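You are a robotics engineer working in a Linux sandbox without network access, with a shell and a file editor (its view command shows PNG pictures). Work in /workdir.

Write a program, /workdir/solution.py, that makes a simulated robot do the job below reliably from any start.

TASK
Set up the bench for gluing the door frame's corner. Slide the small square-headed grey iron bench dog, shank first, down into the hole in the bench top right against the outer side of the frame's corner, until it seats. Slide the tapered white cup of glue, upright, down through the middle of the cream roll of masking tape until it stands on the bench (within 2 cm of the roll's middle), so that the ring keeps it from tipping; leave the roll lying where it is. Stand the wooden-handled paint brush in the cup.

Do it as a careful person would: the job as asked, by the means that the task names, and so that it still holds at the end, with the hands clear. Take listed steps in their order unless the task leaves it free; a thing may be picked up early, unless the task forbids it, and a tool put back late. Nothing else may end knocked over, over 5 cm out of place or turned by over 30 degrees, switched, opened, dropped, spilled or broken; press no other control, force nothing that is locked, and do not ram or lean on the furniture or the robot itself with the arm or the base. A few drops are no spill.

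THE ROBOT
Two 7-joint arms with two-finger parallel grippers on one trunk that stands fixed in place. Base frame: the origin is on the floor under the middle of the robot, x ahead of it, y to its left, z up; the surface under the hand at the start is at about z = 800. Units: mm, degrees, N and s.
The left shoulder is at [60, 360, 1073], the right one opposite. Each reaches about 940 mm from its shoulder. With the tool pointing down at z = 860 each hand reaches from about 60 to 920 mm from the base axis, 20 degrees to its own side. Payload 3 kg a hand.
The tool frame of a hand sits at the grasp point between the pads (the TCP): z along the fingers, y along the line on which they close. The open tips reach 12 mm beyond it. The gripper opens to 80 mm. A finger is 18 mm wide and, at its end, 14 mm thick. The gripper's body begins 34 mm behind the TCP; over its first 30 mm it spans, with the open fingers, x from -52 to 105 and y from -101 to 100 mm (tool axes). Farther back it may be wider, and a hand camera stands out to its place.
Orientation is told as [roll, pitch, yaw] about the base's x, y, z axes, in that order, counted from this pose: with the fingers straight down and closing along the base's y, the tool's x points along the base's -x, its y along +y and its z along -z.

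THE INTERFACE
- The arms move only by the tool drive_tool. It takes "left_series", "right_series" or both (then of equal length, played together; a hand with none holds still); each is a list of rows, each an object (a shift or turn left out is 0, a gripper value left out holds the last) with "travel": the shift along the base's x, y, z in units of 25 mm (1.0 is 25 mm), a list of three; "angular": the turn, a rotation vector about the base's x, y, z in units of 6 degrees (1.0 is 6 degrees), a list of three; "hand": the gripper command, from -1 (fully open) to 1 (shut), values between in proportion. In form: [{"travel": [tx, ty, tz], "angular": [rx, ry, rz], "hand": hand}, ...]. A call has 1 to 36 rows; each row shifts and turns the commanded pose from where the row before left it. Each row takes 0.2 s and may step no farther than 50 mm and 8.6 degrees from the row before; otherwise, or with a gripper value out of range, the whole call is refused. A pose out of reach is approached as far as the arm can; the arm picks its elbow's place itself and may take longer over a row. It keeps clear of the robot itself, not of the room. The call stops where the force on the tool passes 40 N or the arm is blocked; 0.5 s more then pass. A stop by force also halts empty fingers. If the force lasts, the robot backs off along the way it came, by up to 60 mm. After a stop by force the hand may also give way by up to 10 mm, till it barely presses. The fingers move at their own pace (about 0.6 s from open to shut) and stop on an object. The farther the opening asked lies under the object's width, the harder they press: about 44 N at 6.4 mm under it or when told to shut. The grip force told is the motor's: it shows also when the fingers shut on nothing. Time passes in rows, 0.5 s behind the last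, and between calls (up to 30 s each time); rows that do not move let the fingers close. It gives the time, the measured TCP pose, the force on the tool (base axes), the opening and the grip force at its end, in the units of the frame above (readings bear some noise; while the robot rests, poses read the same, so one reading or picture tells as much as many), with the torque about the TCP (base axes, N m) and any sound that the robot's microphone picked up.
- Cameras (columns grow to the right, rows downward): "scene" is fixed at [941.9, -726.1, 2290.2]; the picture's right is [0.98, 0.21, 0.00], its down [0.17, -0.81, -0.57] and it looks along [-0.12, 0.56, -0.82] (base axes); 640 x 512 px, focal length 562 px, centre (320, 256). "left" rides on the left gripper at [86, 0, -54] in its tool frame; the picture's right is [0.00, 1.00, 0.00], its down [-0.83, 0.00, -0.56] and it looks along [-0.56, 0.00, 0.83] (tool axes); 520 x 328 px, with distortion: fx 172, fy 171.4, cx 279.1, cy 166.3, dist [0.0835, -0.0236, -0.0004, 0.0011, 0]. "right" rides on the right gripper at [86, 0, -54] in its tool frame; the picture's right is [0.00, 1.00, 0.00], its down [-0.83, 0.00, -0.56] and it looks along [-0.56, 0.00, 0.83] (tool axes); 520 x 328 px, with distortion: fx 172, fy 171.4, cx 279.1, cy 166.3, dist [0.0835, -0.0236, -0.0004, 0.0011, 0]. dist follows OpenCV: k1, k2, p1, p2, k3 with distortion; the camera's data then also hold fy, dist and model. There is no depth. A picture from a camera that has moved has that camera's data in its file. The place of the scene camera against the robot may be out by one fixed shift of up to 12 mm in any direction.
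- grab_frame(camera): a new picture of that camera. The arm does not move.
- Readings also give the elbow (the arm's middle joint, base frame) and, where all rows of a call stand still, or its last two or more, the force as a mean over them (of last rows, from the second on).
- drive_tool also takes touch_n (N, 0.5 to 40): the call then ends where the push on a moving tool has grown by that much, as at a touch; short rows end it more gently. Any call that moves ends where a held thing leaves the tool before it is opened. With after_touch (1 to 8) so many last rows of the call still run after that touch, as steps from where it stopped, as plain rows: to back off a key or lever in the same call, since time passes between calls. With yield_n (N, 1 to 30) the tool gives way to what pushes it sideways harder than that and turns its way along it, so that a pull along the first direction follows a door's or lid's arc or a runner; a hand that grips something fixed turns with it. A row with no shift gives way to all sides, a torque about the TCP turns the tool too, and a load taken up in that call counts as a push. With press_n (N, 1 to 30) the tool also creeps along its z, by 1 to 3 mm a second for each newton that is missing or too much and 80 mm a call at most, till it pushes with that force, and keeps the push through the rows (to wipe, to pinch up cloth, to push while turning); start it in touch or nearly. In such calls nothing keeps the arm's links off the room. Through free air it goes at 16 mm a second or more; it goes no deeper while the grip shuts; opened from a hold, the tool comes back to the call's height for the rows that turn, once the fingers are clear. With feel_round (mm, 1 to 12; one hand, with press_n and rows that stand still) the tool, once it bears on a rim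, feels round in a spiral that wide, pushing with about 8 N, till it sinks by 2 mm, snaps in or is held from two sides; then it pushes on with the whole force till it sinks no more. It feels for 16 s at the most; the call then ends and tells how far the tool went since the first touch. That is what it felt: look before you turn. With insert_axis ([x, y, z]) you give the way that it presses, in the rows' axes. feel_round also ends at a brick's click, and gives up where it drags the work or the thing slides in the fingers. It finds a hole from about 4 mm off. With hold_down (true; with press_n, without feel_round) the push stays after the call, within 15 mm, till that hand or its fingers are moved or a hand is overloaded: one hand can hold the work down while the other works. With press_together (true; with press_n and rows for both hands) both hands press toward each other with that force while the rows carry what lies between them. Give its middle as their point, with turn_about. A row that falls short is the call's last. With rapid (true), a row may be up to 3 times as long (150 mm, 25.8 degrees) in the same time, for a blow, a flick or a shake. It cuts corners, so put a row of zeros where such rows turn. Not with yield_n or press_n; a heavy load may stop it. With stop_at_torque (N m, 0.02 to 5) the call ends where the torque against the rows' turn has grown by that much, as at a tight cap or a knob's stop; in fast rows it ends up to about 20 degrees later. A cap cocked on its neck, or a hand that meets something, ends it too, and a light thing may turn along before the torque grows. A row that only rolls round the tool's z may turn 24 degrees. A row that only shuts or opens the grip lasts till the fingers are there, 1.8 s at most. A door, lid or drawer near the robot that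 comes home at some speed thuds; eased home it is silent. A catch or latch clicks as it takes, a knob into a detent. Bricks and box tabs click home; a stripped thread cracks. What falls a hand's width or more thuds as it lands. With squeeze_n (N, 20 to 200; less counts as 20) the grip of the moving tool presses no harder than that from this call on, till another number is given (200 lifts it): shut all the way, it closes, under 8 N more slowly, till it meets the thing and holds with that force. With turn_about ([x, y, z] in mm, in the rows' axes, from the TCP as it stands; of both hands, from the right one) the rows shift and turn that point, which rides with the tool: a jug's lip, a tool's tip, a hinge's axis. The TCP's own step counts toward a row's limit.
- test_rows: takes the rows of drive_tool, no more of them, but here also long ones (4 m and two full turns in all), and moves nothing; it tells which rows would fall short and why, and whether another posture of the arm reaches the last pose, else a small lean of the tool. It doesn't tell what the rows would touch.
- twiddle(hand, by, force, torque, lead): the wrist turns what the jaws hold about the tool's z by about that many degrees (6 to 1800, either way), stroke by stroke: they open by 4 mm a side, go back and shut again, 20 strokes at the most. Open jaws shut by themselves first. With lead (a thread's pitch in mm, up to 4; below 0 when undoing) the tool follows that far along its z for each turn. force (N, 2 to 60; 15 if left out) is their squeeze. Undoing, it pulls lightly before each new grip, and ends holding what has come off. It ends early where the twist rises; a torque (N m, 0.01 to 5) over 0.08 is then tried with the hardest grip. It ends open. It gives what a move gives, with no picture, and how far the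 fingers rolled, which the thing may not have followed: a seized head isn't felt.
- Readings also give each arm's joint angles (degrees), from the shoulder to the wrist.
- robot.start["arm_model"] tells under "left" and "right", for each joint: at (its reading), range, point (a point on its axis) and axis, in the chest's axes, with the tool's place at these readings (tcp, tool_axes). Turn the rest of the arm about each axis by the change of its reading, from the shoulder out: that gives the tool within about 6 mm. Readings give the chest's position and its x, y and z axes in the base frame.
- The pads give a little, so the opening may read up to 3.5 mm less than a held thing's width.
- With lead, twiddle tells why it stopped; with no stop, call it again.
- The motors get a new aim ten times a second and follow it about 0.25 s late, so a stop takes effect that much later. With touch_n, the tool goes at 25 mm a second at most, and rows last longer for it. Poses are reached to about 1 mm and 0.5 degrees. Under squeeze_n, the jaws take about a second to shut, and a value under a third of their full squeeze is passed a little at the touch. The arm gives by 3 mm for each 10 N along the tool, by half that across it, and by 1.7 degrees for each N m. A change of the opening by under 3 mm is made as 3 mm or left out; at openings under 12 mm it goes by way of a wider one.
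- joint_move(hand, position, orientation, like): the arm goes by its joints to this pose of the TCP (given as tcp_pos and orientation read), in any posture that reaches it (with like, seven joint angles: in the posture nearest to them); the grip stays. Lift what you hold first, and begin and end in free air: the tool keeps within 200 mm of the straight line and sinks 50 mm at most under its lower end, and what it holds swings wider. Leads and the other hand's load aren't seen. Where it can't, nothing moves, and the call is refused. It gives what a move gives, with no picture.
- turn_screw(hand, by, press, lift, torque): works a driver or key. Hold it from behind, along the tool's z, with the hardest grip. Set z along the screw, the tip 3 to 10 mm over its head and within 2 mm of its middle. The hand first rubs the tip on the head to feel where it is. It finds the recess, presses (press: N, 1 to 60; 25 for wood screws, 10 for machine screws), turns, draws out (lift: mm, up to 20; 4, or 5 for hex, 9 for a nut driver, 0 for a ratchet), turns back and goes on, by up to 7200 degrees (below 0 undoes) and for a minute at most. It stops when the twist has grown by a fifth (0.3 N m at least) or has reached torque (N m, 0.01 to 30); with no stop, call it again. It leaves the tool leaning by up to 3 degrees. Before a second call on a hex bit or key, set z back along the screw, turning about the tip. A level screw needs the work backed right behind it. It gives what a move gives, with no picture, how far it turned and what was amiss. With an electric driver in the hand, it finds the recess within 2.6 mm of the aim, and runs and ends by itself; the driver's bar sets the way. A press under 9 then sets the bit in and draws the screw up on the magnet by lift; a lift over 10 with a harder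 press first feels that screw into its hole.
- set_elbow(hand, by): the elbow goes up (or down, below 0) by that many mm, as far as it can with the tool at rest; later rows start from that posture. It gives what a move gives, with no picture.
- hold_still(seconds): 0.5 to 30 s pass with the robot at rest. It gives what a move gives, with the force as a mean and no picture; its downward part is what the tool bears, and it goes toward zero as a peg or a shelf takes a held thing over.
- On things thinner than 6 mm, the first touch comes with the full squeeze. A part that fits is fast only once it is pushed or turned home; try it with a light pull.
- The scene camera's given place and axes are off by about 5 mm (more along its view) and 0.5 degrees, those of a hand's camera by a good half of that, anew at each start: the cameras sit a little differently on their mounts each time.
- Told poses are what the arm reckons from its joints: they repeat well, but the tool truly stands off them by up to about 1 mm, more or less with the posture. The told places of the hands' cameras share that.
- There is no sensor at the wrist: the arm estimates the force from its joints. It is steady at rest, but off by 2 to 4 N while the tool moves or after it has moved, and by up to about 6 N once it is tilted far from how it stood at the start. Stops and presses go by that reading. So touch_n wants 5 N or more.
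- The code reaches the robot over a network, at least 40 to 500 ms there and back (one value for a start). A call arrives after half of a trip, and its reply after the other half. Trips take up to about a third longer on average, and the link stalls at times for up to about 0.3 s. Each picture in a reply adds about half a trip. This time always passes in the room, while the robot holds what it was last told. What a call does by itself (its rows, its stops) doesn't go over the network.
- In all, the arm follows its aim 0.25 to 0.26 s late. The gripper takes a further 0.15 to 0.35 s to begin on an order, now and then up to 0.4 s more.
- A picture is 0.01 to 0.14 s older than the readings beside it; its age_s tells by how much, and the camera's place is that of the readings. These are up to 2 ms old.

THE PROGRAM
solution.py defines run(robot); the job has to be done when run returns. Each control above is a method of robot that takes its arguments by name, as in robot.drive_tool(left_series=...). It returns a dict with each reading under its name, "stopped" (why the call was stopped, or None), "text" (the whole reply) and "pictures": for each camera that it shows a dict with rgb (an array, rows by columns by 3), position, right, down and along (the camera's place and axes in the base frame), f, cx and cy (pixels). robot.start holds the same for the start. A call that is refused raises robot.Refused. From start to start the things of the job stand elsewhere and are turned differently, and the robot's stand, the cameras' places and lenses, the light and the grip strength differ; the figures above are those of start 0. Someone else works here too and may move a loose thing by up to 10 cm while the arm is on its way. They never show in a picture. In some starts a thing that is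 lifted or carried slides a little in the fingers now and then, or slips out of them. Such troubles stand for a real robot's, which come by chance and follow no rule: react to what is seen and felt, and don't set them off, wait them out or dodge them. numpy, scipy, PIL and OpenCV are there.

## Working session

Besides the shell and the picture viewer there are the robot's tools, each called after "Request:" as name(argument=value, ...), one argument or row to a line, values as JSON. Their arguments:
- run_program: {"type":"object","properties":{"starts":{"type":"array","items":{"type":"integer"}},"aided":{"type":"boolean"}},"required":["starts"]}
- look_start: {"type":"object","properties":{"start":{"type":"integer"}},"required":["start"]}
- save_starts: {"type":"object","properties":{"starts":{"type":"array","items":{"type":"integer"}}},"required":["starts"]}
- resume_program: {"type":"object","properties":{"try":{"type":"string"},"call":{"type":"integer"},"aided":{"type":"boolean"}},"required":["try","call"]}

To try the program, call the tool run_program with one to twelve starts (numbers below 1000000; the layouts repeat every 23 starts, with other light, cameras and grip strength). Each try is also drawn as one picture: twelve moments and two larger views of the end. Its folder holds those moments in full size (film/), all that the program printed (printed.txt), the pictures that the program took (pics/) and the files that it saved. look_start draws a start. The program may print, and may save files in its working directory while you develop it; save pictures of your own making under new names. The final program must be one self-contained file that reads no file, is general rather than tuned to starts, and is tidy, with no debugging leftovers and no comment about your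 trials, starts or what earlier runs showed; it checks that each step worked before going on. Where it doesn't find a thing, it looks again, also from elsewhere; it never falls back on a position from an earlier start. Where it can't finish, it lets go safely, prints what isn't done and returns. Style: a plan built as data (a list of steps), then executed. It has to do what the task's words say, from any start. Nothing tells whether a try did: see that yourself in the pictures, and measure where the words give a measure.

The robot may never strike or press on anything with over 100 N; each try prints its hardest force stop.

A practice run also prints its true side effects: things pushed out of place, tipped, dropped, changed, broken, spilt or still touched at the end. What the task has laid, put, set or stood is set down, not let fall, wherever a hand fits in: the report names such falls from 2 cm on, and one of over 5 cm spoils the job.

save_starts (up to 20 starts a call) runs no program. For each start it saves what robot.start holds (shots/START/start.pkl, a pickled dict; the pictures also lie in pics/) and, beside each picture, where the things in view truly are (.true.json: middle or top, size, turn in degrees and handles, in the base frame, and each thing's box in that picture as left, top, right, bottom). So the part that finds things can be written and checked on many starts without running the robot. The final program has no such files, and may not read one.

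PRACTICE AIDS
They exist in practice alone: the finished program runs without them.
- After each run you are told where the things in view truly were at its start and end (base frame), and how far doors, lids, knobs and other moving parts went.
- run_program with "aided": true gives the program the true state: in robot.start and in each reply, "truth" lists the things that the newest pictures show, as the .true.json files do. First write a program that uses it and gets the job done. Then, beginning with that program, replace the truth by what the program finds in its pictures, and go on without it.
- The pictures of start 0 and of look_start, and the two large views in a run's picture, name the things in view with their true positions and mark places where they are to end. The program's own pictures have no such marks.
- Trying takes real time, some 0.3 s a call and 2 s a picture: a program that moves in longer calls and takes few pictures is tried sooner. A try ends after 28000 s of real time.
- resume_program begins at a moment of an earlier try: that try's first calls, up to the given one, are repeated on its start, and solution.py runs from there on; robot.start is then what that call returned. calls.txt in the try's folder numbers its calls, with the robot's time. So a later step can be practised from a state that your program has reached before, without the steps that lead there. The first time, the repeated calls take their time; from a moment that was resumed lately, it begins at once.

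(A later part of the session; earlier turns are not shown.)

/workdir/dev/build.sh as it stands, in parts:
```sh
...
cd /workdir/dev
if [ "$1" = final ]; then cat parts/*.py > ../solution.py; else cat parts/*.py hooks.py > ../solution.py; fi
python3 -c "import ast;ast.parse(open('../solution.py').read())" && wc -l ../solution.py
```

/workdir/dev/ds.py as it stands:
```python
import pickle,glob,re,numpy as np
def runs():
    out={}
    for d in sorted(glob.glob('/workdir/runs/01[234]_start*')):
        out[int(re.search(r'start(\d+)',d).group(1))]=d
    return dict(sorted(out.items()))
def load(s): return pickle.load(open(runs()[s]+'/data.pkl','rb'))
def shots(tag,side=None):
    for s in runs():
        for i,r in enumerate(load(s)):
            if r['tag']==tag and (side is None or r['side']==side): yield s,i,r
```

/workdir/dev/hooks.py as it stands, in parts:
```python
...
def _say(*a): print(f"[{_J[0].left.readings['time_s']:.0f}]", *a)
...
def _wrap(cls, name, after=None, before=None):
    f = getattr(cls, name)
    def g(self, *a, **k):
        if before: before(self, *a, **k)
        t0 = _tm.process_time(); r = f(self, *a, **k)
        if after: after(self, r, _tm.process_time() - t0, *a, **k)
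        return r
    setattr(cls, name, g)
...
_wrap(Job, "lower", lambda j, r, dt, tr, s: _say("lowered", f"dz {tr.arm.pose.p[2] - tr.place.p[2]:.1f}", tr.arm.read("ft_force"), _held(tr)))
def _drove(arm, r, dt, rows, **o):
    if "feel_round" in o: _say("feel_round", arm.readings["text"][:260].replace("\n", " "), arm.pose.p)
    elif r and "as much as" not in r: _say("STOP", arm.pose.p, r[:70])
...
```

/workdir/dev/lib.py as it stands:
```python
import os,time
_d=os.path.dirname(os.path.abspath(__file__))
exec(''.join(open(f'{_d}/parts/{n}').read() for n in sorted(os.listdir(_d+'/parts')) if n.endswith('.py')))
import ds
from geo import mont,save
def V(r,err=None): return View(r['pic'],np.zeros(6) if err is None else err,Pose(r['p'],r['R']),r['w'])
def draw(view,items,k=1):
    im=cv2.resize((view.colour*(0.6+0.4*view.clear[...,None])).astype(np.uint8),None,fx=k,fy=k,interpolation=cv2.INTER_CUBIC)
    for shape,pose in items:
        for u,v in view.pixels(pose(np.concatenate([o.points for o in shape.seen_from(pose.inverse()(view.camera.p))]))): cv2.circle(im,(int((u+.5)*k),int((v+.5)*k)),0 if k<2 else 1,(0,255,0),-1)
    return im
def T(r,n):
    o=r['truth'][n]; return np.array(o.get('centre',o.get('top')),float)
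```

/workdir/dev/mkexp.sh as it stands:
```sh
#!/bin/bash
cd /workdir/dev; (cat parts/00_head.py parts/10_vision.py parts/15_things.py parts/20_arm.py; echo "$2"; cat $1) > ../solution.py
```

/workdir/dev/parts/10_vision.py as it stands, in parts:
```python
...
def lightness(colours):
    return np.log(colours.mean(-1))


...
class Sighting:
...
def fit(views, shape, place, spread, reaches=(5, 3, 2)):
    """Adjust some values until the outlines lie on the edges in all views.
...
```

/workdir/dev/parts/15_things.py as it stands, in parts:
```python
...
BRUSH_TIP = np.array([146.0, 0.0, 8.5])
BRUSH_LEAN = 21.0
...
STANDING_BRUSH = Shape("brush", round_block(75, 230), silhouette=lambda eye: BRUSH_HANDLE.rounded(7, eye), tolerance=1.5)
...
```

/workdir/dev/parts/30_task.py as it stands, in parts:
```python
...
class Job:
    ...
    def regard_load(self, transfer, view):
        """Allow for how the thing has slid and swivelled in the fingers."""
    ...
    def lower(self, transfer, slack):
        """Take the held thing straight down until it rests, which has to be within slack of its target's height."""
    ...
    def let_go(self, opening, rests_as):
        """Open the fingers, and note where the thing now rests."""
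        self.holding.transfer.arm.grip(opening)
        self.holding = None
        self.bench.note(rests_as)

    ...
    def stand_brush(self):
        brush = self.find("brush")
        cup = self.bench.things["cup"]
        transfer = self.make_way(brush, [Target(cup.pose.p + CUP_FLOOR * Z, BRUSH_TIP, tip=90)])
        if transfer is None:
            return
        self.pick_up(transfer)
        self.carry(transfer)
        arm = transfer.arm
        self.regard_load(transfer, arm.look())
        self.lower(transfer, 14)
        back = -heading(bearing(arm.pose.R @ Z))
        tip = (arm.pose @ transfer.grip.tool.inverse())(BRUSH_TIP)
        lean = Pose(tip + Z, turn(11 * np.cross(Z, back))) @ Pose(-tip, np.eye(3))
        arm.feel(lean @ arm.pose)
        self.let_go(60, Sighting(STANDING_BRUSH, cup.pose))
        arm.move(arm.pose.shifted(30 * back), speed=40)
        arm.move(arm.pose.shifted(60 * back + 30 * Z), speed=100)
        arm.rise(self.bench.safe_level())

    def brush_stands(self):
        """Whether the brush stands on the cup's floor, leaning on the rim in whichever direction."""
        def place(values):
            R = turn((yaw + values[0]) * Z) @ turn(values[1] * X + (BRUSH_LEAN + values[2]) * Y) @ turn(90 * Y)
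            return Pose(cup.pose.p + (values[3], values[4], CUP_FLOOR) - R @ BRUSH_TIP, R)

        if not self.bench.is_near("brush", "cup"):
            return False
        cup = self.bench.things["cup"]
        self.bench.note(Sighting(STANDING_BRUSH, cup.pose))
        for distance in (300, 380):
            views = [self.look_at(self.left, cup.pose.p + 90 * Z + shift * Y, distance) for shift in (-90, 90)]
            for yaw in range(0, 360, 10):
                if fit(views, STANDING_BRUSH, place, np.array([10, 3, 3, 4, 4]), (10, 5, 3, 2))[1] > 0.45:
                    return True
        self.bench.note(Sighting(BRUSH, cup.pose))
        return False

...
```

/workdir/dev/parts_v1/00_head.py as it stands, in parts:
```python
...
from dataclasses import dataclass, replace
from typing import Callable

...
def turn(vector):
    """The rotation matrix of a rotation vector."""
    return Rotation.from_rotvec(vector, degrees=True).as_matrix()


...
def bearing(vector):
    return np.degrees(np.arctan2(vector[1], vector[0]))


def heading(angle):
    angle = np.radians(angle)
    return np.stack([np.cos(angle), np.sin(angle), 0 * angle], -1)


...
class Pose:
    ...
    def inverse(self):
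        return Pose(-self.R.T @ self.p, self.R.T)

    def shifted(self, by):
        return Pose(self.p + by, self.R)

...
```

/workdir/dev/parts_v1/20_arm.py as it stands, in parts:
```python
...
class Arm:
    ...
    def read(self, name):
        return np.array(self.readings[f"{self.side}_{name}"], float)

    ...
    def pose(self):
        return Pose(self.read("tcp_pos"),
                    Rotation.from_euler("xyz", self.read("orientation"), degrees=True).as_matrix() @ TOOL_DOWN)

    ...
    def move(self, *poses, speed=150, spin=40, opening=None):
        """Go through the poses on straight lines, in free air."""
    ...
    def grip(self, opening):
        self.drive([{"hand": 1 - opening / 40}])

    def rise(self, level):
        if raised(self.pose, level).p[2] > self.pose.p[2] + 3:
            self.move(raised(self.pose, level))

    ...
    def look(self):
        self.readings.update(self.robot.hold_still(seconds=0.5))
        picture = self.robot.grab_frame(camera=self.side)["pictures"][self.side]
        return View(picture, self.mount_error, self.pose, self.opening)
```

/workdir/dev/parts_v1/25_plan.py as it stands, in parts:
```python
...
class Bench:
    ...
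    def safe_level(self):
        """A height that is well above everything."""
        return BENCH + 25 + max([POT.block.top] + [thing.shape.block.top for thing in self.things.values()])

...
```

```bash
cd /workdir/runs; head -22 021_start30/printed.txt
```

```text
0 p8 pre (0, 8) fz -0 open (0, 17) still (0, 21) max 22 n10 86390 n20 8764 cup -1,3 yaw -2
1 p8 pre (0, 8) fz -1 open (0, 17) still (0, 21) cup 0,0 yaw -1
2 p8 pre (0, 8) fz -2 open (0, 16) still (0, 21) cup 0,0 yaw -1
3 n11 pre (0, 11) fz -1 open (0, 22) still (0, 22) cup 4,0 yaw -1
4 p8 pre (0, 8) fz -2 open (0, 16) still (0, 22) cup -1,2 yaw 0
5 p8 pre (0, 7) fz -1 open (0, 15) still (0, 22) cup 0,0 yaw 0
6 p8 pre (0, 8) fz -2 open (0, 14) still (0, 22) max 7 n10 0 n20 0 cup -1,2 yaw 0
7 n11 pre (0, 9) fz -1 open (0, 21) still (0, 22) cup 7,-0 yaw -1
8 p8 pre (0, 6) fz -3 open (0, 15) still (0, 22) cup -1,1 yaw -0
9 p8 pre (0, 8) fz -2 open (0, 15) still (0, 22) cup -0,-2 yaw 1
10 p8 pre (0, 8) fz -2 open (0, 15) still (0, 21) cup -1,3 yaw -1
11 n11 pre (0, 11) fz -1 open (0, 21) still (0, 21) cup 3,2 yaw -1
12 p8 pre (0, 8) fz -1 open (0, 15) still (0, 22) max 15 n10 32425 n20 0 cup -0,-1 yaw -1
13 p8 pre (0, 8) fz -2 open (0, 16) still (0, 22) cup -0,2 yaw -0
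14 p8 pre (0, 8) fz -2 open (0, 16) still (0, 21) cup -1,-2 yaw 2
15 n11 pre (0, 11) fz -2 open (0, 22) still (0, 22) cup 2,1 yaw 3
16 p8 pre (0, 8) fz -2 open (0, 16) still (0, 21) cup -1,3 yaw -1
17 p8 pre (0, 4) fz -2 open (0, 15) still (0, 22) cup 1,2 yaw 0
18 p8 pre (0, 6) fz -3 open (0, 14) still (0, 22) max 23 n10 96241 n20 18978 cup -0,1 yaw 0
19 n11 pre (0, 11) fz -2 open (0, 21) 2/23 1/22 0/19 0/22 2/23 max 118 n10 91484 n20 5747 cup 2,-0 yaw 8
   steady (0, 17) (0, 17) still (0, 21)
20 p8 pre (0, 8) fz -3 open (0, 16) still (0, 22) cup -2,-0 yaw -3
```

```bash
cd /workdir/runs/021_start30; ls pics | head -80 | tr '\n' ' '; python3 - <<'EOF'
import glob,cv2,numpy as np
fs=sorted(glob.glob('pics/*_left.png'))
print(len(fs))
fs=fs[-30:]
for k in range(0,30,3):
    ims=[cv2.GaussianBlur(cv2.imread(f).astype(np.float32),(0,0),0.7) for f in fs[k:k+3]]
    t=[np.log(cv2.blur(i,(5,5)).mean(-1)+15) for i in ims]
    t=[a-np.median(a) for a in t]
    d=np.ptp(t,axis=0)
    print(fs[k],f"max {d.max():.2f}",[(d>x).sum() for x in (0.05,0.1,0.2,0.3)], [[(abs(t[a]-t[b])>0.15).sum()] for a,b in ((0,1),(1,2),(0,2))])
cv2.imwrite('/workdir/dev/a.png',np.hstack([cv2.imread(f) for f in fs[12:15]]))
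EOF
```

```text
203_left.json 203_left.png 218_left.json 218_left.png 219_left.json 219_left.png 220_left.json 220_left.png 325_left.json 325_left.png 326_left.json 326_left.png 327_left.json 327_left.png 429_left.json 429_left.png 430_left.json 430_left.png 431_left.json 431_left.png 532_left.json 532_left.png 533_left.json 533_left.png 534_left.json 534_left.png 552_left.json 552_left.png 553_left.json 553_left.png 554_left.json 554_left.png 646_left.json 646_left.png 647_left.json 647_left.png 648_left.json 648_left.png 748_left.json 748_left.png 749_left.json 749_left.png 750_left.json 750_left.png 850_left.json 850_left.png 851_left.json 851_left.png 852_left.json 852_left.png 902_left.json 902_left.png 903_left.json 903_left.png 904_left.json 904_left.png 962_left.json 962_left.png 963_left.json 963_left.png 964_left.json 964_left.png 31
pics/218_left.png max 0.07 [np.int64(22), np.int64(0), np.int64(0), np.int64(0)] [[np.int64(0)], [np.int64(0)], [np.int64(0)]]
pics/325_left.png max 0.04 [np.int64(0), np.int64(0), np.int64(0), np.int64(0)] [[np.int64(0)], [np.int64(0)], [np.int64(0)]]
pics/429_left.png max 0.07 [np.int64(32), np.int64(0), np.int64(0), np.int64(0)] [[np.int64(0)], [np.int64(0)], [np.int64(0)]]
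pics/532_left.png max 0.05 [np.int64(6), np.int64(0), np.int64(0), np.int64(0)] [[np.int64(0)], [np.int64(0)], [np.int64(0)]]
pics/552_left.png max 1.29 [np.int64(15757), np.int64(10614), np.int64(4293), np.int64(2975)] [[np.int64(2834)], [np.int64(6263)], [np.int64(2748)]]
pics/646_left.png max 0.05 [np.int64(3), np.int64(0), np.int64(0), np.int64(0)] [[np.int64(0)], [np.int64(0)], [np.int64(0)]]
pics/748_left.png max 0.11 [np.int64(49), np.int64(4), np.int64(0), np.int64(0)] [[np.int64(0)], [np.int64(0)], [np.int64(0)]]
pics/850_left.png max 0.06 [np.int64(9), np.int64(0), np.int64(0), np.int64(0)] [[np.int64(0)], [np.int64(0)], [np.int64(0)]]
pics/902_left.png max 1.20 [np.int64(14255), np.int64(9431), np.int64(3934), np.int64(2345)] [[np.int64(4904)], [np.int64(4671)], [np.int64(136)]]
pics/962_left.png max 0.05 [np.int64(0), np.int64(0), np.int64(0), np.int64(0)] [[np.int64(0)], [np.int64(0)], [np.int64(0)]]
```

View /workdir/dev/a.png

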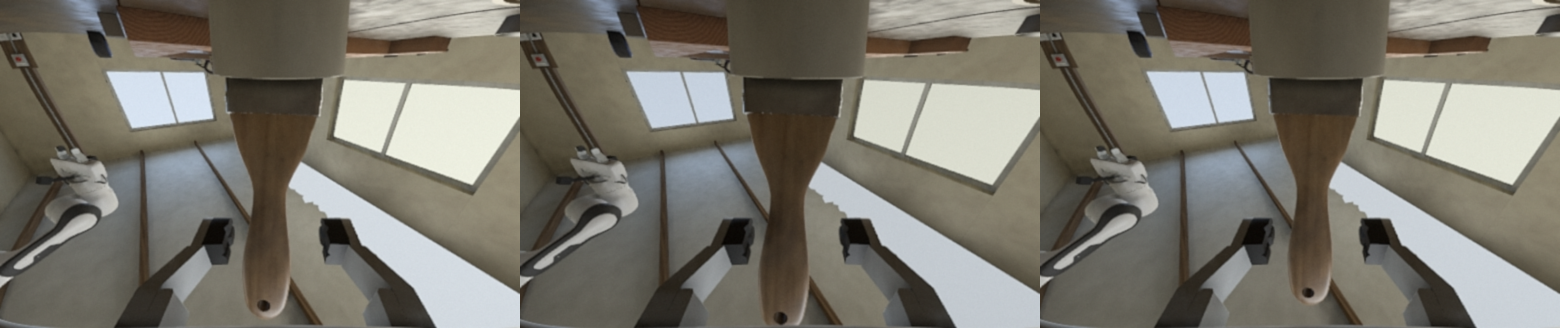

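```bash
cd /workdir/dev; python3 - <<'EOF'
p='parts/30_task.py'; s=open(p).read()
old=s[s.index("        back = -heading(bearing(arm.pose.R @ Z))\n"):s.index("    def brush_stands(self):")]
new='''        tip = (arm.pose @ transfer.grip.tool.inverse())(BRUSH_TIP)
        arm.move(Pose(tip + 1.5 * Z, turn(8 * np.cross(Z, back))) @ arm.pose.shifted(-tip), speed=30, spin=12)
        self.let_go(52, Sighting(STANDING_BRUSH, cup.pose))
        self.lay_against_rim(arm, back)

    def lay_against_rim(self, arm, back):
        """The brush's handle leans on the open hand. Back off slowly, anew as long as that leaves it rocking."""
        start = arm.pose
        arm.move(start.shifted(30 * back), speed=10)
        for _ in range(4):
            if arm.sees_all_at_rest():
                break
            arm.move(start.shifted(-8 * back), speed=25)
            arm.move(start.shifted(30 * back), speed=10)
        arm.move(start.shifted(55 * back + 15 * Z), start.shifted(85 * back + 60 * Z), speed=80)
        arm.rise(self.bench.safe_level())

'''
s=s.replace(old,new)
s=s.replace('''        self.regard_load(transfer, arm.look())
        self.lower(transfer, 14)
''','''        self.regard_load(transfer, arm.look())
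        back = -heading(bearing(arm.pose.R @ Z))
        transfer.target = replace(transfer.target, point=transfer.target.point - 5 * back)
        self.lower(transfer, 14)
''')
s=s.replace('''        """Whether the brush stands on the cup's floor, leaning on the rim in whichever direction."""
        def place(values):
            R = turn((yaw + values[0]) * Z) @ turn(values[1] * X + (BRUSH_LEAN + values[2]) * Y) @ turn(90 * Y)
''','''        """Whether the brush stands on the cup's floor: leaning on the rim in whichever direction, or upright."""
        def place(values):
            R = turn((yaw + values[0]) * Z) @ turn(values[1] * X + (lean + values[2]) * Y) @ turn(90 * Y)
''')
s=s.replace('''            for yaw in range(0, 360, 10):
                if fit(views, STANDING''','''            for lean, yaw in product((BRUSH_LEAN, 0), range(0, 360, 10)):
                if fit(views, STANDING''')
open(p,'w').write(s)
p='parts/00_head.py'; s=open(p).read()
s=s.replace("from typing import Callable","from itertools import product\nfrom typing import Callable")
open(p,'w').write(s)
p='parts/20_arm.py'; s=open(p).read()
s+='''
    def sees_all_at_rest(self):
        tones = np.array([lightness(cv2.blur(self.look().colour, (5, 5)) + 15) for _ in range(3)])
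        tones -= np.median(tones, (1, 2), keepdims=True)
        return np.sum(np.ptp(tones, axis=0) > 0.2) < 200
'''
open(p,'w').write(s)
p='hooks.py'; s=open(p).read()
s=s.replace("def _drove(", '''_wrap(Arm, "sees_all_at_rest", lambda a, r, dt: _say("at rest", r))
def _drove(''')
open(p,'w').write(s)
EOF
./build.sh
```

```text
1403 ../solution.py
```

Request:
run_program(
  starts=[30,0,10,11,40,42],
  aided=true,
)

```text
start 30: the program ran to its end; ended at 341 s after 219 calls; force stops 0; side effects: none; picture: runs/022_start30/film.png
truly, at the start (base frame, mm): iron bench dog middle [595.0, -357.0, 837.0], turned 180.0 degrees; dog hole top [648.0, -230.0, 760.0], turned -90.0 degrees; glue cup middle [724.0, -19.0, 838.0], turned -21.0 degrees; bench end top [1130.0, 400.0, 800.0], turned -90.0 degrees; paint brush middle [584.0, 92.0, 808.0], turned 118.0 degrees; masking tape middle [756.0, 193.0, 812.0], turned -90.0 degrees; tape measure middle [587.0, -590.0, 833.0], turned -90.0 degrees
truly, at the end (base frame, mm): iron bench dog middle [648.0, -230.0, 797.0], turned -180.0 degrees; dog hole top [648.0, -230.0, 760.0], turned -90.0 degrees; glue cup middle [758.0, 191.0, 838.0], turned -22.0 degrees; bench end top [1130.0, 400.0, 800.0], turned -90.0 degrees; paint brush middle [736.0, 214.0, 908.0], turned -46.0 degrees; packing block middle [350.0, 550.0, 820.0], turned -90.0 degrees; packing block middle [500.0, 550.0, 820.0], turned -90.0 degrees; tape measure middle [587.0, -590.0, 833.0], turned -90.0 degrees
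597. -357.]1.00/2
[120] confirm DOG [ 595.8 -357.3] yaw -0 sup 1.00 err [ 0.8 -0.3] #13
[120] plan right grip 0 yaw -0 swing 0 tip 0.0 to [ 648.6 -230.2  760. ] q [  1.  21.  -0. 121.   0.  50.   0.] 0.1s
[134] picked w 27.9 f 45 sup 1.00 held err [ 0.9 -0.3 -0.5] tilt 0 #15
[136] STOP [ 573.5 -294.1  894.2] stopped in row 8 (right hand): the held thing left the tool; the comma
seat the bench dog in the hole: the right hand was stopped in row 8 (right hand): the held thing left the tool; the commanded pose is now the measured one
[139] dog_is_seated False #15
[147] confirm DOG [ 580.9 -323.1] yaw 6 sup 1.00 err [ 0.9 -0.1] #17
[147] plan right grip 0 yaw 6 swing -6 tip 0.0 to [ 648.6 -230.2  760. ] q [  3.  19.   2. 124.  -1.  49.  -1.] 0.1s
[160] picked w 27.9 f 44 sup 1.00 held err [ 0.9 -0.2 -0.3] tilt 0 #19
[164] carried held err [ 0.8 -0.2 -0.3] tilt 0 [  7.  25.   6. 109.  -0.  57.  12.]
[185] dog_is_seated True #21
[200] confirm ROLL [756.7 194.3] yaw 0 sup 0.64 err [0.7 1.3] #23
[209] confirm CUP [725.8 -17.8] yaw -0 sup 0.99 err [1.8 1.2] #25
[209] plan left grip 0 yaw -0 swing 0 tip 0.0 to [756.7 194.3 800. ] q [18. 49. 10. 78. -0. 50. 25.] 0.2s
[219] picked w 4.1 f 44 sup 0.99 held err [-0.  -0.1 -0.6] tilt 1 #27
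[223] carried held err [-1.8 -0.  -0.1] tilt 2 [16. 38. -8. 88. 16. 54.  0.]
[224] regarded held err [0.5 1.3 0.1] tilt 2 #28
[231] lowered dz 0.7 [-0.7 -0.2  1. ] held err [0.8 1.7 0.3] tilt 1
[240] cup_stands True #30
[247] confirm BRUSH [584.7  92.9] yaw 118 sup 0.91 err [0.7 0.9] #32
[247] plan left grip 0 yaw 118 swing 0 tip 90 to [758.1 193.4 807. ] q [ 21.  40.  12.  99. -18.  57. -20.] 0.1s
stand the brush in the cup: the hand met something on its way down to the brush
[261] brush_stands False #33
[270] cup_stands True #35
[277] confirm BRUSH [515.2  83.6] yaw 135 sup 0.97 err [0.2 0.6] #37
[277] plan left grip 0 yaw 135 swing 0 tip 90 to [758.2 193.3 807. ] q [ 20.  34.  14. 110. -14.  53.  -3.] 0.1s
[292] picked w 22.7 f 44 sup 0.99 held err [0.5 0.8 0.6] tilt 0 #39
[299] carried held err [ 0.8  1.6 -1. ] tilt 90 [  11.   18.   -3.  112.  117.   42. -135.]
[300] regarded held err [ 1.   1.5 -0.2] tilt 90 #40
[309] lowered dz -0.7 [1.1 3.2 0.3] held err [ 1.   1.3 -0.6] tilt 91
[320] at rest True
[335] brush_stands True #45
Done: the dog is seated, the cup stands in the roll and the brush in the cup.
iron bench dog [648.0, -230.0, 797.0] tilt 0; glue cup [758.0, 191.0, 838.0] tilt 0; paint brush [736.0, 214.0, 908.0] tilt 111;

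start 0: the program ran to its end; ended at 346 s after 185 calls; force stops 0; side effects: none; picture: runs/022_start0/film.png
truly, at the start (base frame, mm): iron bench dog middle [454.0, -259.0, 837.0], turned 21.0 degrees; dog hole top [598.0, -80.0, 760.0], turned -90.0 degrees; glue cup middle [455.0, -90.0, 838.0], turned 171.0 degrees; bench end top [1080.0, 550.0, 800.0], turned -90.0 degrees; paint brush middle [452.0, 206.0, 808.0], turned 173.0 degrees; masking tape middle [777.0, 303.0, 812.0], turned -90.0 degrees; tape measure middle [537.0, -440.0, 833.0], turned -90.0 degrees
truly, at the end (base frame, mm): iron bench dog middle [599.0, -80.0, 797.0], turned 0.0 degrees; dog hole top [598.0, -80.0, 760.0], turned -90.0 degrees; glue cup middle [780.0, 302.0, 838.0], turned -179.0 degrees; bench end top [1080.0, 550.0, 800.0], turned -90.0 degrees; paint brush middle [754.0, 321.0, 907.0], turned -37.0 degrees; packing block middle [450.0, 700.0, 820.0], turned -90.0 degrees; packing block middle [300.0, 700.0, 820.0], turned -90.0 degrees; tape measure middle [537.0, -440.0, 833.0], turned -90.0 degrees
[31] cal right CORNER [597.5 -79.3] yaw -0 sup 0.94 err [-0.5  0.7] [ 1.1 -0.2 -1.8  0.1 -0.  -0. ]
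[62] cal left CORNER [598.7 -80.2] yaw -0 sup 0.98 err [ 0.7 -0.2] [-0.5 -2.1 -1.2  0.2  0.1  0.1]
[97] survey CORNER[ 954. -487.]0.94; tape measure[ 536. -441.]1.00/1; ROLL[777. 304.]1.00/1; CUP[453. -89.]0.79/2; POT[894. 523.]0.83/5; BRUSH[456. 204.]0.92/4; DOG[ 455. -262.]1.00/3
[130] confirm DOG [ 453.7 -258.1] yaw 21 sup 1.00 err [-0.3  0.9] #13
[130] plan right grip 0 yaw 21 swing -21 tip 0.0 to [597.5 -79.3 760. ] q [  7.   4.   7. 147.  -3.  41.  -4.] 0.1s
[145] picked w 27.9 f 44 sup 1.00 held err [ 0.2 -0.1 -0.5] tilt 1 #15
[149] carried held err [ 0.4 -0.8 -0. ] tilt 0 [ 16.  26.  12. 109.   0.  56.  26.]
[161] feel_round time_s: 161.3 left_tcp_pos: [379.3, 681.1, 1149.8] left_orientation: [0.1, 0.3, 45.0] left_ft_force: [-0.3, 0.5, -0.8] left_mean force: [-0.38, 0.59, -0.88] left_wrist_torque: [-0.16, -0.08, -0.13] left_grip_width: 80.0 left_grip_force: 0.1 left_joint angles:  [598.5 -80.1 826.2]
[177] dog_is_seated True #17
[196] confirm ROLL [777.8 302.4] yaw 0 sup 0.61 err [ 0.8 -0.6] #19
[208] confirm CUP [455.6 -90.5] yaw -0 sup 0.87 err [ 0.6 -0.5] #21
[208] plan left grip 0 yaw -0 swing 0 tip 0.0 to [777.8 302.4 800. ] q [ 25.  23.  20. 127.  -4.  27.  47.] 0.2s
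[222] picked w 4.4 f 44 sup 1.00 held err [ 0.3 -0.7 -0.5] tilt 0 #23
[229] carried held err [ 1.4 -0.3  0.4] tilt 5 [-4. 40.  6. 84.  5. 56. -3.]
[230] regarded held err [0.3 0.  0.6] tilt 5 #24
[238] lowered dz 0.8 [ 0.8 -0.6 -1.7] held err [ 0.9 -0.3  0.3] tilt 1
[248] cup_stands True #26
[260] confirm BRUSH [452.1 205.7] yaw 173 sup 0.90 err [ 0.1 -0.3] #28
[260] plan left grip 0 yaw 173 swing -30 tip 90 to [779.7 302.3 807. ] q [ 10.  19.   9. 134.   0.  41.  12.] 0.1s
[278] picked w 23.0 f 44 sup 0.93 held err [-0.   0.6  0.3] tilt 0 #30
[286] carried held err [0.8 0.3 0.6] tilt 90 [  14.   20.  -16.  111.  119.   44. -133.]
[287] regarded held err [ 2.2 -0.8  0.2] tilt 90 #31
[297] lowered dz -0.0 [ 0.6 -0.3 -1.8] held err [ 1.6 -0.8  0. ] tilt 93
[310] at rest True
[339] brush_stands True #38
Done: the dog is seated, the cup stands in the roll and the brush in the cup.
iron bench dog [599.0, -80.0, 797.0] tilt 0; glue cup [780.0, 302.0, 838.0] tilt 0; paint brush [754.0, 321.0, 907.0] tilt 112;

start 10: the program ran to its end; ended at 365 s after 192 calls; force stops 0; side effects: none; picture: runs/022_start10/film.png
truly, at the start (base frame, mm): iron bench dog middle [580.0, 14.0, 837.0], turned 87.0 degrees; dog hole top [598.0, 120.0, 760.0], turned -90.0 degrees; glue cup middle [480.0, 347.0, 838.0], turned 102.0 degrees; bench end top [1080.0, 750.0, 800.0], turned -90.0 degrees; paint brush middle [513.0, 513.0, 808.0], turned 145.0 degrees; tape measure middle [537.0, -240.0, 833.0], turned -90.0 degrees
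truly, at the end (base frame, mm): iron bench dog middle [593.0, 20.0, 837.0], turned 90.0 degrees; dog hole top [598.0, 120.0, 760.0], turned -90.0 degrees; glue cup middle [480.0, 347.0, 838.0], turned 102.0 degrees; bench end top [1080.0, 750.0, 800.0], turned -90.0 degrees; paint brush middle [513.0, 513.0, 808.0], turned 145.0 degrees; packing block middle [450.0, 900.0, 820.0], turned -90.0 degrees; packing block middle [300.0, 900.0, 820.0], turned -90.0 degrees
[27] cal right CORNER [597.4 119.8] yaw 0 sup 0.95 err [-0.6 -0.2] [-0.5  1.4  2.2 -0.2  0.1  0.2]
[55] cal left CORNER [597.5 119.8] yaw -0 sup 0.95 err [-0.5 -0.2] [ 0.1 -0.5  1.3 -0.   0.2  0.1]
[87] survey CORNER[ 957. -285.]0.95; tape measure[ 535. -247.]1.00/7; ROLL[878. 499.]0.99/1; CUP[480. 346.]0.75/1; POT[891. 722.]0.93; BRUSH[516. 511.]0.89/4; DOG[580.  13.]1.00/1
[121] confirm DOG [579.5  13.8] yaw -2 sup 0.99 err [-0.5 -0.2] #13
[121] plan right grip 0 yaw -2 swing 3 tip 0.0 to [597.4 119.8 760. ] q [21. 36. 15. 98. -2. 57. 38.] 0.1s
[135] picked w 27.9 f 29 sup 1.00 held err [-0.2 -0.2 -0.4] tilt 0 #15
[137] STOP [552.   39.4 893.8] stopped in row 6 (right hand): the held thing left the tool; the comma
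seat the bench dog in the hole: the right hand was stopped in row 6 (right hand): the held thing left the tool; the commanded pose is now the measured one
[141] dog_is_seated False #15
[150] confirm None #17
[299] confirm None #30
[314] confirm None #32
[325] confirm None #34
[349] confirm None #38
[359] confirm None #40
seat the bench dog in the hole: the bench dog is nowhere to be seen
[359] dog_is_seated False #40
Not done: seat the bench dog in the hole; stand the cup in the tape roll; stand the brush in the cup.
iron bench dog [593.0, 20.0, 837.0] tilt 33; glue cup [480.0, 347.0, 838.0] tilt 0; paint brush [513.0, 513.0, 808.0] tilt 0;

start 11: the program ran to its end; ended at 319 s after 198 calls; force stops 0; side effects: none; picture: runs/022_start11/film.png
truly, at the start (base frame, mm): iron bench dog middle [568.0, -264.0, 837.0], turned -64.0 degrees; dog hole top [598.0, -80.0, 760.0], turned -90.0 degrees; glue cup middle [337.0, 77.0, 838.0], turned -159.0 degrees; bench end top [1080.0, 550.0, 800.0], turned -90.0 degrees; paint brush middle [513.0, 287.0, 808.0], turned 146.0 degrees; tape measure middle [537.0, -440.0, 833.0], turned -90.0 degrees
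truly, at the end (base frame, mm): iron bench dog middle [598.0, -80.0, 797.0], turned -90.0 degrees; dog hole top [598.0, -80.0, 760.0], turned -90.0 degrees; glue cup middle [796.0, 218.0, 838.0], turned -162.0 degrees; bench end top [1080.0, 550.0, 800.0], turned -90.0 degrees; paint brush middle [770.0, 235.0, 908.0], turned -33.0 degrees; packing block middle [450.0, 700.0, 820.0], turned -90.0 degrees; packing block middle [300.0, 700.0, 820.0], turned -90.0 degrees; tape measure middle [537.0, -440.0, 833.0], turned -90.0 degrees
 -3.1 -0.2 -0.1  0.1]
[53] cal left CORNER [598.3 -81.2] yaw -0 sup 0.99 err [ 0.3 -1.2] [ 1.8  0.7 -4.  -0.   0.2  0.1]
[82] survey CORNER[ 954. -487.]0.96; tape measure[ 536. -443.]1.00/3; ROLL[797. 217.]0.97/3; CUP[335.  74.]0.98/4; POT[893. 517.]0.76/5; BRUSH[516. 283.]0.96/5; DOG[ 567. -268.]1.00/5
[113] confirm DOG [ 567.3 -264.6] yaw 26 sup 1.00 err [-0.7 -0.6] #13
[113] plan right grip 0 yaw 26 swing -26 tip 0.0 to [597.5 -80.6 760. ] q [  6.  18.   5. 125.  -6.  48. -10.] 0.1s
[127] picked w 27.9 f 24 sup 1.00 held err [ 0.  -0.3 -0.5] tilt 0 #15
[128] STOP [ 553.8 -238.2  894.1] stopped in row 4 (right hand): the held thing left the tool; the comma
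seat the bench dog in the hole: the right hand was stopped in row 4 (right hand): the held thing left the tool; the commanded pose is now the measured one
[132] dog_is_seated False #15
[140] confirm DOG [ 565.1 -267.8] yaw 26 sup 1.00 err [-0.9 -0.8] #17
[140] plan right grip 0 yaw 26 swing -26 tip 0.0 to [597.5 -80.6 760. ] q [  6.  18.   5. 126.  -6.  48. -10.] 0.1s
[154] picked w 27.9 f 24 sup 1.00 held err [-0.4  0.5 -0.5] tilt 0 #19
[158] carried held err [-0.7  0.3  0.2] tilt 0 [ 16.  26.  12. 109.   0.  57.  27.]
[180] dog_is_seated True #21
[197] confirm ROLL [797.5 218.8] yaw -0 sup 0.61 err [ 0.5 -1.2] #23
[208] confirm CUP [337.8  76.5] yaw -0 sup 0.98 err [ 0.8 -0.5] #25
[208] plan left grip 4 yaw -0 swing 0 tip 0.0 to [797.5 218.8 800. ] q [ 25.   6.  25. 148. -14.  34.  61.] 0.3s
[220] picked w 4.6 f 24 sup 1.00 held err [-1.2  0.6 -0.6] tilt 1 #27
[227] carried held err [-1.1  0.1 -1. ] tilt 1 [ 12.  51.   6.  65. -13.  68.  21.]
[228] regarded held err [ 1.3 -0.8  0.1] tilt 1 #28
[235] lowered dz 0.7 [ 0.3  0.1 -0.2] held err [ 1.2 -0.3  0.2] tilt 1
[243] cup_stands True #30
[253] confirm BRUSH [513.3 285.6] yaw 146 sup 0.94 err [ 0.3 -1.4] #32
[253] plan left grip 0 yaw 146 swing 0 tip 90 to [798.  217.3 807. ] q [  7.  23.   5. 127. -11.  44. -13.] 0.1s
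[269] picked w 23.1 f 24 sup 0.96 held err [ 0.5 -0.8  0.5] tilt 0 #34
[276] carried held err [-0.7 -0.5  0.4] tilt 90 [ -16.   26.   28.  103.  126.   24. -147.]
[278] regarded held err [ 0.6 -1.1 -0.2] tilt 90 #35
[287] lowered dz 0.5 [ 3.  -2.7 -2.6] held err [ 1.3 -1.8  0.5] tilt 90
[298] at rest True
[314] brush_stands True #40
Done: the dog is seated, the cup stands in the roll and the brush in the cup.
iron bench dog [598.0, -80.0, 797.0] tilt 0; glue cup [796.0, 218.0, 838.0] tilt 0; paint brush [770.0, 235.0, 908.0] tilt 111;

start 40: the program ran to its end; ended at 305 s after 204 calls; force stops 0; side effects: none; picture: runs/022_start40/film.png
truly, at the start (base frame, mm): iron bench dog middle [526.0, -299.0, 837.0], turned 176.0 degrees; dog hole top [648.0, -130.0, 760.0], turned -90.0 degrees; glue cup middle [573.0, 83.0, 838.0], turned 128.0 degrees; bench end top [1130.0, 500.0, 800.0], turned -90.0 degrees; paint brush middle [611.0, 279.0, 808.0], turned 85.0 degrees; tape measure middle [587.0, -490.0, 833.0], turned -90.0 degrees; masking tape middle [728.0, 313.0, 812.0], turned -90.0 degrees
truly, at the end (base frame, mm): iron bench dog middle [647.0, -131.0, 797.0], turned 180.0 degrees; dog hole top [648.0, -130.0, 760.0], turned -90.0 degrees; glue cup middle [730.0, 314.0, 838.0], turned 129.0 degrees; bench end top [1130.0, 500.0, 800.0], turned -90.0 degrees; paint brush middle [735.0, 346.0, 908.0], turned -98.0 degrees; packing block middle [350.0, 650.0, 820.0], turned -90.0 degrees; packing block middle [500.0, 650.0, 820.0], turned -90.0 degrees; tape measure middle [587.0, -490.0, 833.0], turned -90.0 degrees
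00/1
[108] confirm DOG [ 526.5 -299.5] yaw -5 sup 1.00 err [ 0.5 -0.5] #13
[108] plan right grip 0 yaw -5 swing 5 tip 0.0 to [ 648.3 -130.6  760. ] q [  4.  12.   3. 135.   2.  45.  10.] 0.1s
[120] picked w 28.1 f 35 sup 1.00 held err [ 1.3 -0.7 -0.5] tilt 0 #15
[124] carried held err [ 1.9 -0.7 -0.1] tilt 1 [ 12.  30.  10. 102.  -1.  60.  21.]
[133] feel_round time_s: 132.7 left_tcp_pos: [381.3, 678.8, 1149.3] left_orientation: [0.4, 0.1, 44.7] left_ft_force: [0.7, 0.8, -0.1] left_mean force: [0.75, 0.38, -0.74] left_wrist_torque: [-0.33, 0.08, -0.03] left_grip_width: 79.9 left_grip_force: 0.0 left_joint angles: [-2 [ 648.2 -130.9  826. ]
[146] dog_is_seated True #17
[160] confirm ROLL [727.4 313. ] yaw -0 sup 0.70 err [-0.6  0. ] #19
[170] confirm CUP [573.  83.] yaw -0 sup 0.97 err [ 0. -0.] #21
[170] plan left grip 0 yaw -0 swing 0 tip 0.0 to [727.4 313.  800. ] q [ 12.  21.  12. 126.   6.  30.  18.] 0.2s
[180] picked w 3.2 f 34 sup 1.00 held err [-0.1 -0.2 -0.7] tilt 0 #23
[186] carried held err [ 0.2  0.5 -0.4] tilt 1 [-4. 31.  4. 99.  8. 51. -6.]
[187] regarded held err [-0.4 -0.1  0. ] tilt 1 #24
[194] lowered dz 0.7 [ 1.6 -0.5 -0.6] held err [-0.4  0.   0.1] tilt 0
[202] cup_stands True #26
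[208] confirm BRUSH [610.5 279.1] yaw 85 sup 0.91 err [-0.5  0.1] #28
[208] plan left grip 0 yaw 85 swing 0 tip 90 to [729.1 313.2 807. ] q [ 10.  28.   5. 121. -29.  37. -57.] 0.1s
[224] picked w 23.0 f 35 sup 0.88 held err [0.5 0.1 0.6] tilt 2 #30
[225] STOP [605.5 245.2 871.2] stopped in row 4 (left hand): the held thing left the tool; the comman
stand the brush in the cup: the left hand was stopped in row 4 (left hand): the held thing left the tool; the commanded pose is now the measured one
[229] brush_stands False #30
[238] cup_stands True #32
[245] confirm BRUSH [607.4 277.5] yaw 84 sup 0.93 err [-0.6  0.5] #34
[245] plan left grip 0 yaw 84 swing 0 tip 90 to [729.  313.3 807. ] q [ 10.  27.   5. 122. -29.  37. -57.] 0.1s
[260] picked w 22.7 f 35 sup 0.87 held err [ 0.3 -0.2  0.5] tilt 0 #36
[267] carried held err [ 0.2 -0.8 -1.4] tilt 88 [ -12.   38.   -3.   81.   68.  100. -125.]
[268] regarded held err [-1.3  1.3 -0.3] tilt 88 #37
[277] lowered dz -0.5 [-0.1  0.6  2.7] held err [-1.1 -1.1 -0.5] tilt 87
[287] at rest True
[301] brush_stands True #42
Done: the dog is seated, the cup stands in the roll and the brush in the cup.
iron bench dog [647.0, -131.0, 797.0] tilt 0; glue cup [730.0, 314.0, 838.0] tilt 0; paint brush [735.0, 346.0, 908.0] tilt 111;

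start 42: the program ran to its end; ended at 265 s after 175 calls; force stops 0; side effects: none; picture: runs/022_start42/film.png
truly, at the start (base frame, mm): iron bench dog middle [550.0, -182.0, 837.0], turned 177.0 degrees; dog hole top [598.0, -80.0, 760.0], turned -90.0 degrees; glue cup middle [445.0, -107.0, 838.0], turned 21.0 degrees; bench end top [1080.0, 550.0, 800.0], turned -90.0 degrees; paint brush middle [583.0, 465.0, 808.0], turned 79.0 degrees; masking tape middle [670.0, 224.0, 812.0], turned -90.0 degrees; tape measure middle [537.0, -440.0, 833.0], turned -90.0 degrees
truly, at the end (base frame, mm): iron bench dog middle [598.0, -79.0, 797.0], turned -180.0 degrees; dog hole top [598.0, -80.0, 760.0], turned -90.0 degrees; glue cup middle [670.0, 224.0, 838.0], turned 25.0 degrees; bench end top [1080.0, 550.0, 800.0], turned -90.0 degrees; paint brush middle [676.0, 255.0, 908.0], turned -102.0 degrees; packing block middle [450.0, 700.0, 820.0], turned -90.0 degrees; packing block middle [300.0, 700.0, 820.0], turned -90.0 degrees; tape measure middle [537.0, -440.0, 833.0], turned -90.0 degrees
[25] cal right CORNER [598.4 -80. ] yaw -0 sup 0.95 err [ 0.4 -0. ] [ 0.5  0.2 -3.  -0.4 -0.2  0.1]
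[47] cal left CORNER [598.3 -78.9] yaw 0 sup 0.99 err [0.3 1.1] [-0.4  0.7 -2.8  0.  -0.1 -0.1]
[75] survey CORNER[ 956. -486.]0.95; tape measure[ 536. -442.]1.00/2; ROLL[670. 225.]1.00/1; CUP[ 445. -107.]1.00/0; POT[892. 522.]0.83/3; BRUSH[583. 463.]0.94/2; DOG[ 551. -180.]1.00/2
[106] confirm DOG [ 550.4 -182.1] yaw -3 sup 1.00 err [ 0.4 -0.1] #13
[106] plan right grip 0 yaw -3 swing 3 tip 0.0 to [598.4 -80.  760. ] q [ 10.  19.   9. 125.   2.  48.  20.] 0.1s
[119] picked w 27.8 f 44 sup 1.00 held err [ 0.7  0.1 -0.4] tilt 0 #15
[122] carried held err [0.3 0.1 0.5] tilt 1 [ 14.  26.  14. 109.  -1.  56.  28.]
[142] dog_is_seated True #17
[156] confirm ROLL [670.3 225. ] yaw -0 sup 0.79 err [0.3 1. ] #19
[166] confirm CUP [ 445.4 -105.6] yaw -0 sup 0.96 err [0.4 1.4] #21
[166] plan left grip 0 yaw -0 swing 0 tip 0.0 to [670.3 225.  800. ] q [ 26.  23.  21. 126.  -5.  27.  50.] 0.2s
[177] picked w 3.8 f 44 sup 1.00 held err [ 0.2  0.1 -0.6] tilt 1 #23
[183] carried held err [0.4 0.3 2.5] tilt 1 [  1.  23.   8. 113.   8.  44.   2.]
[184] regarded held err [ 0.4  0.8 -0.2] tilt 1 #24
[191] lowered dz 0.3 [ 0.6  1.6 -0.3] held err [ 0.3  0.1 -0.2] tilt 1
[199] cup_stands True #26
[205] confirm BRUSH [583.1 466.4] yaw 78 sup 0.88 err [0.1 1.4] #28
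[205] plan left grip 0 yaw 78 swing 0 tip 90 to [671.  225.8 807. ] q [ -1.  22.  -6. 134. -32.  23. -78.] 0.1s
[221] picked w 22.6 f 44 sup 0.92 held err [0.4 0.5 0.5] tilt 0 #30
[228] carried held err [ 0.5 -0.3 -1.3] tilt 90 [ -41.   36.   43.   98.   49.   81. -122.]
[229] regarded held err [0.6 0.2 0.4] tilt 90 #31
[237] lowered dz -0.1 [3.6 0.1 1.4] held err [ 0.2  0.5 -0.1] tilt 91
[247] at rest True
[261] brush_stands True #36
Done: the dog is seated, the cup stands in the roll and the brush in the cup.
iron bench dog [598.0, -79.0, 797.0] tilt 0; glue cup [670.0, 224.0, 838.0] tilt 0; paint brush [676.0, 255.0, 908.0] tilt 111;
```

```bash
cd /workdir/dev; cat t11.py; cat > t14.py <<'EOF'
import sys,pickle
from lib import *
L=pickle.load(open(f'/workdir/runs/{sys.argv[1]}/data.pkl','rb'))
ims=[cv2.resize(L[int(i)]['pic']['rgb'],None,fx=1.5,fy=1.5,interpolation=cv2.INTER_CUBIC) for i in sys.argv[2:]]
while len(ims)%2: ims.append(0*ims[0])
cv2.imwrite('a.png',np.vstack([np.hstack(ims[i:i+2]) for i in range(0,len(ims),2)])[...,::-1])
for i in sys.argv[2:]: print(i,L[int(i)]['truth'].get('iron bench dog'))
EOF
python3 t14.py 022_start10 14 15 16 17; sed -n 60,90p ../runs/022_start10/calls.txt
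```

```text
from lib import *
import pickle,sys
# usage: t11.py run i j k ... draws the believed things
D=pickle.load(open(f'../runs/{sys.argv[1]}/data.pkl','rb')); ims=[]
for i in map(int,sys.argv[2:]):
    r=D[i]; v=V(r,r['err'])
    items=[(globals()[k],Pose(p,R)) for k,p,R in r['things'].values() if k in globals() and k not in('CORNER','STANDING_BRUSH')]
    im=draw(v,items); cv2.putText(im,str(i),(5,20),0,0.6,(255,255,0),2); ims.append(im); print(i,r['tag'],r['p'].round(),v.camera.p.round())
save('a.png',mont(ims,3))
14 {'name': 'iron bench dog', 'centre': [580.0, 14.0, 837.0], 'size': [28.0, 28.0, 75.0], 'yaw': 87.0, 'tilt': 0, 'foot_top_z': [800.0, 875.0]}
15 {'name': 'iron bench dog', 'centre': [580.0, 14.0, 837.0], 'size': [28.0, 28.0, 75.0], 'yaw': 87.0, 'tilt': 0, 'foot_top_z': [800.0, 875.0]}
16 {'name': 'iron bench dog', 'centre': [593.0, 20.0, 837.0], 'size': [28.0, 28.0, 75.0], 'yaw': 90.0, 'tilt': 33, 'foot_top_z': [798.0, 876.0]}
17 {'name': 'iron bench dog', 'centre': [593.0, 20.0, 837.0], 'size': [28.0, 28.0, 75.0], 'yaw': 90.0, 'tilt': 33, 'foot_top_z': [798.0, 876.0]}
60 113.6 s drive_tool
61 114.8 s hold_still
62 115.1 s grab_frame
63 119.5 s drive_tool
64 120.8 s hold_still
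65 121.0 s grab_frame
66 125.3 s drive_tool
67 126.7 s drive_tool
68 127.9 s hold_still
69 128.2 s grab_frame
70 129.3 s drive_tool
71 132.1 s drive_tool
72 133.4 s hold_still
73 133.6 s grab_frame
74 135.1 s drive_tool
75 136.8 s drive_tool
76 138.4 s drive_tool
77 139.9 s drive_tool
78 141.1 s drive_tool
79 142.6 s drive_tool
80 143.9 s hold_still
81 144.1 s grab_frame
82 148.4 s drive_tool
83 149.7 s hold_still
84 149.9 s grab_frame
85 153.6 s drive_tool
86 156.1 s joint_move
87 157.2 s drive_tool
88 158.2 s drive_tool
89 160.9 s joint_move
90 162.9 s drive_tool
```

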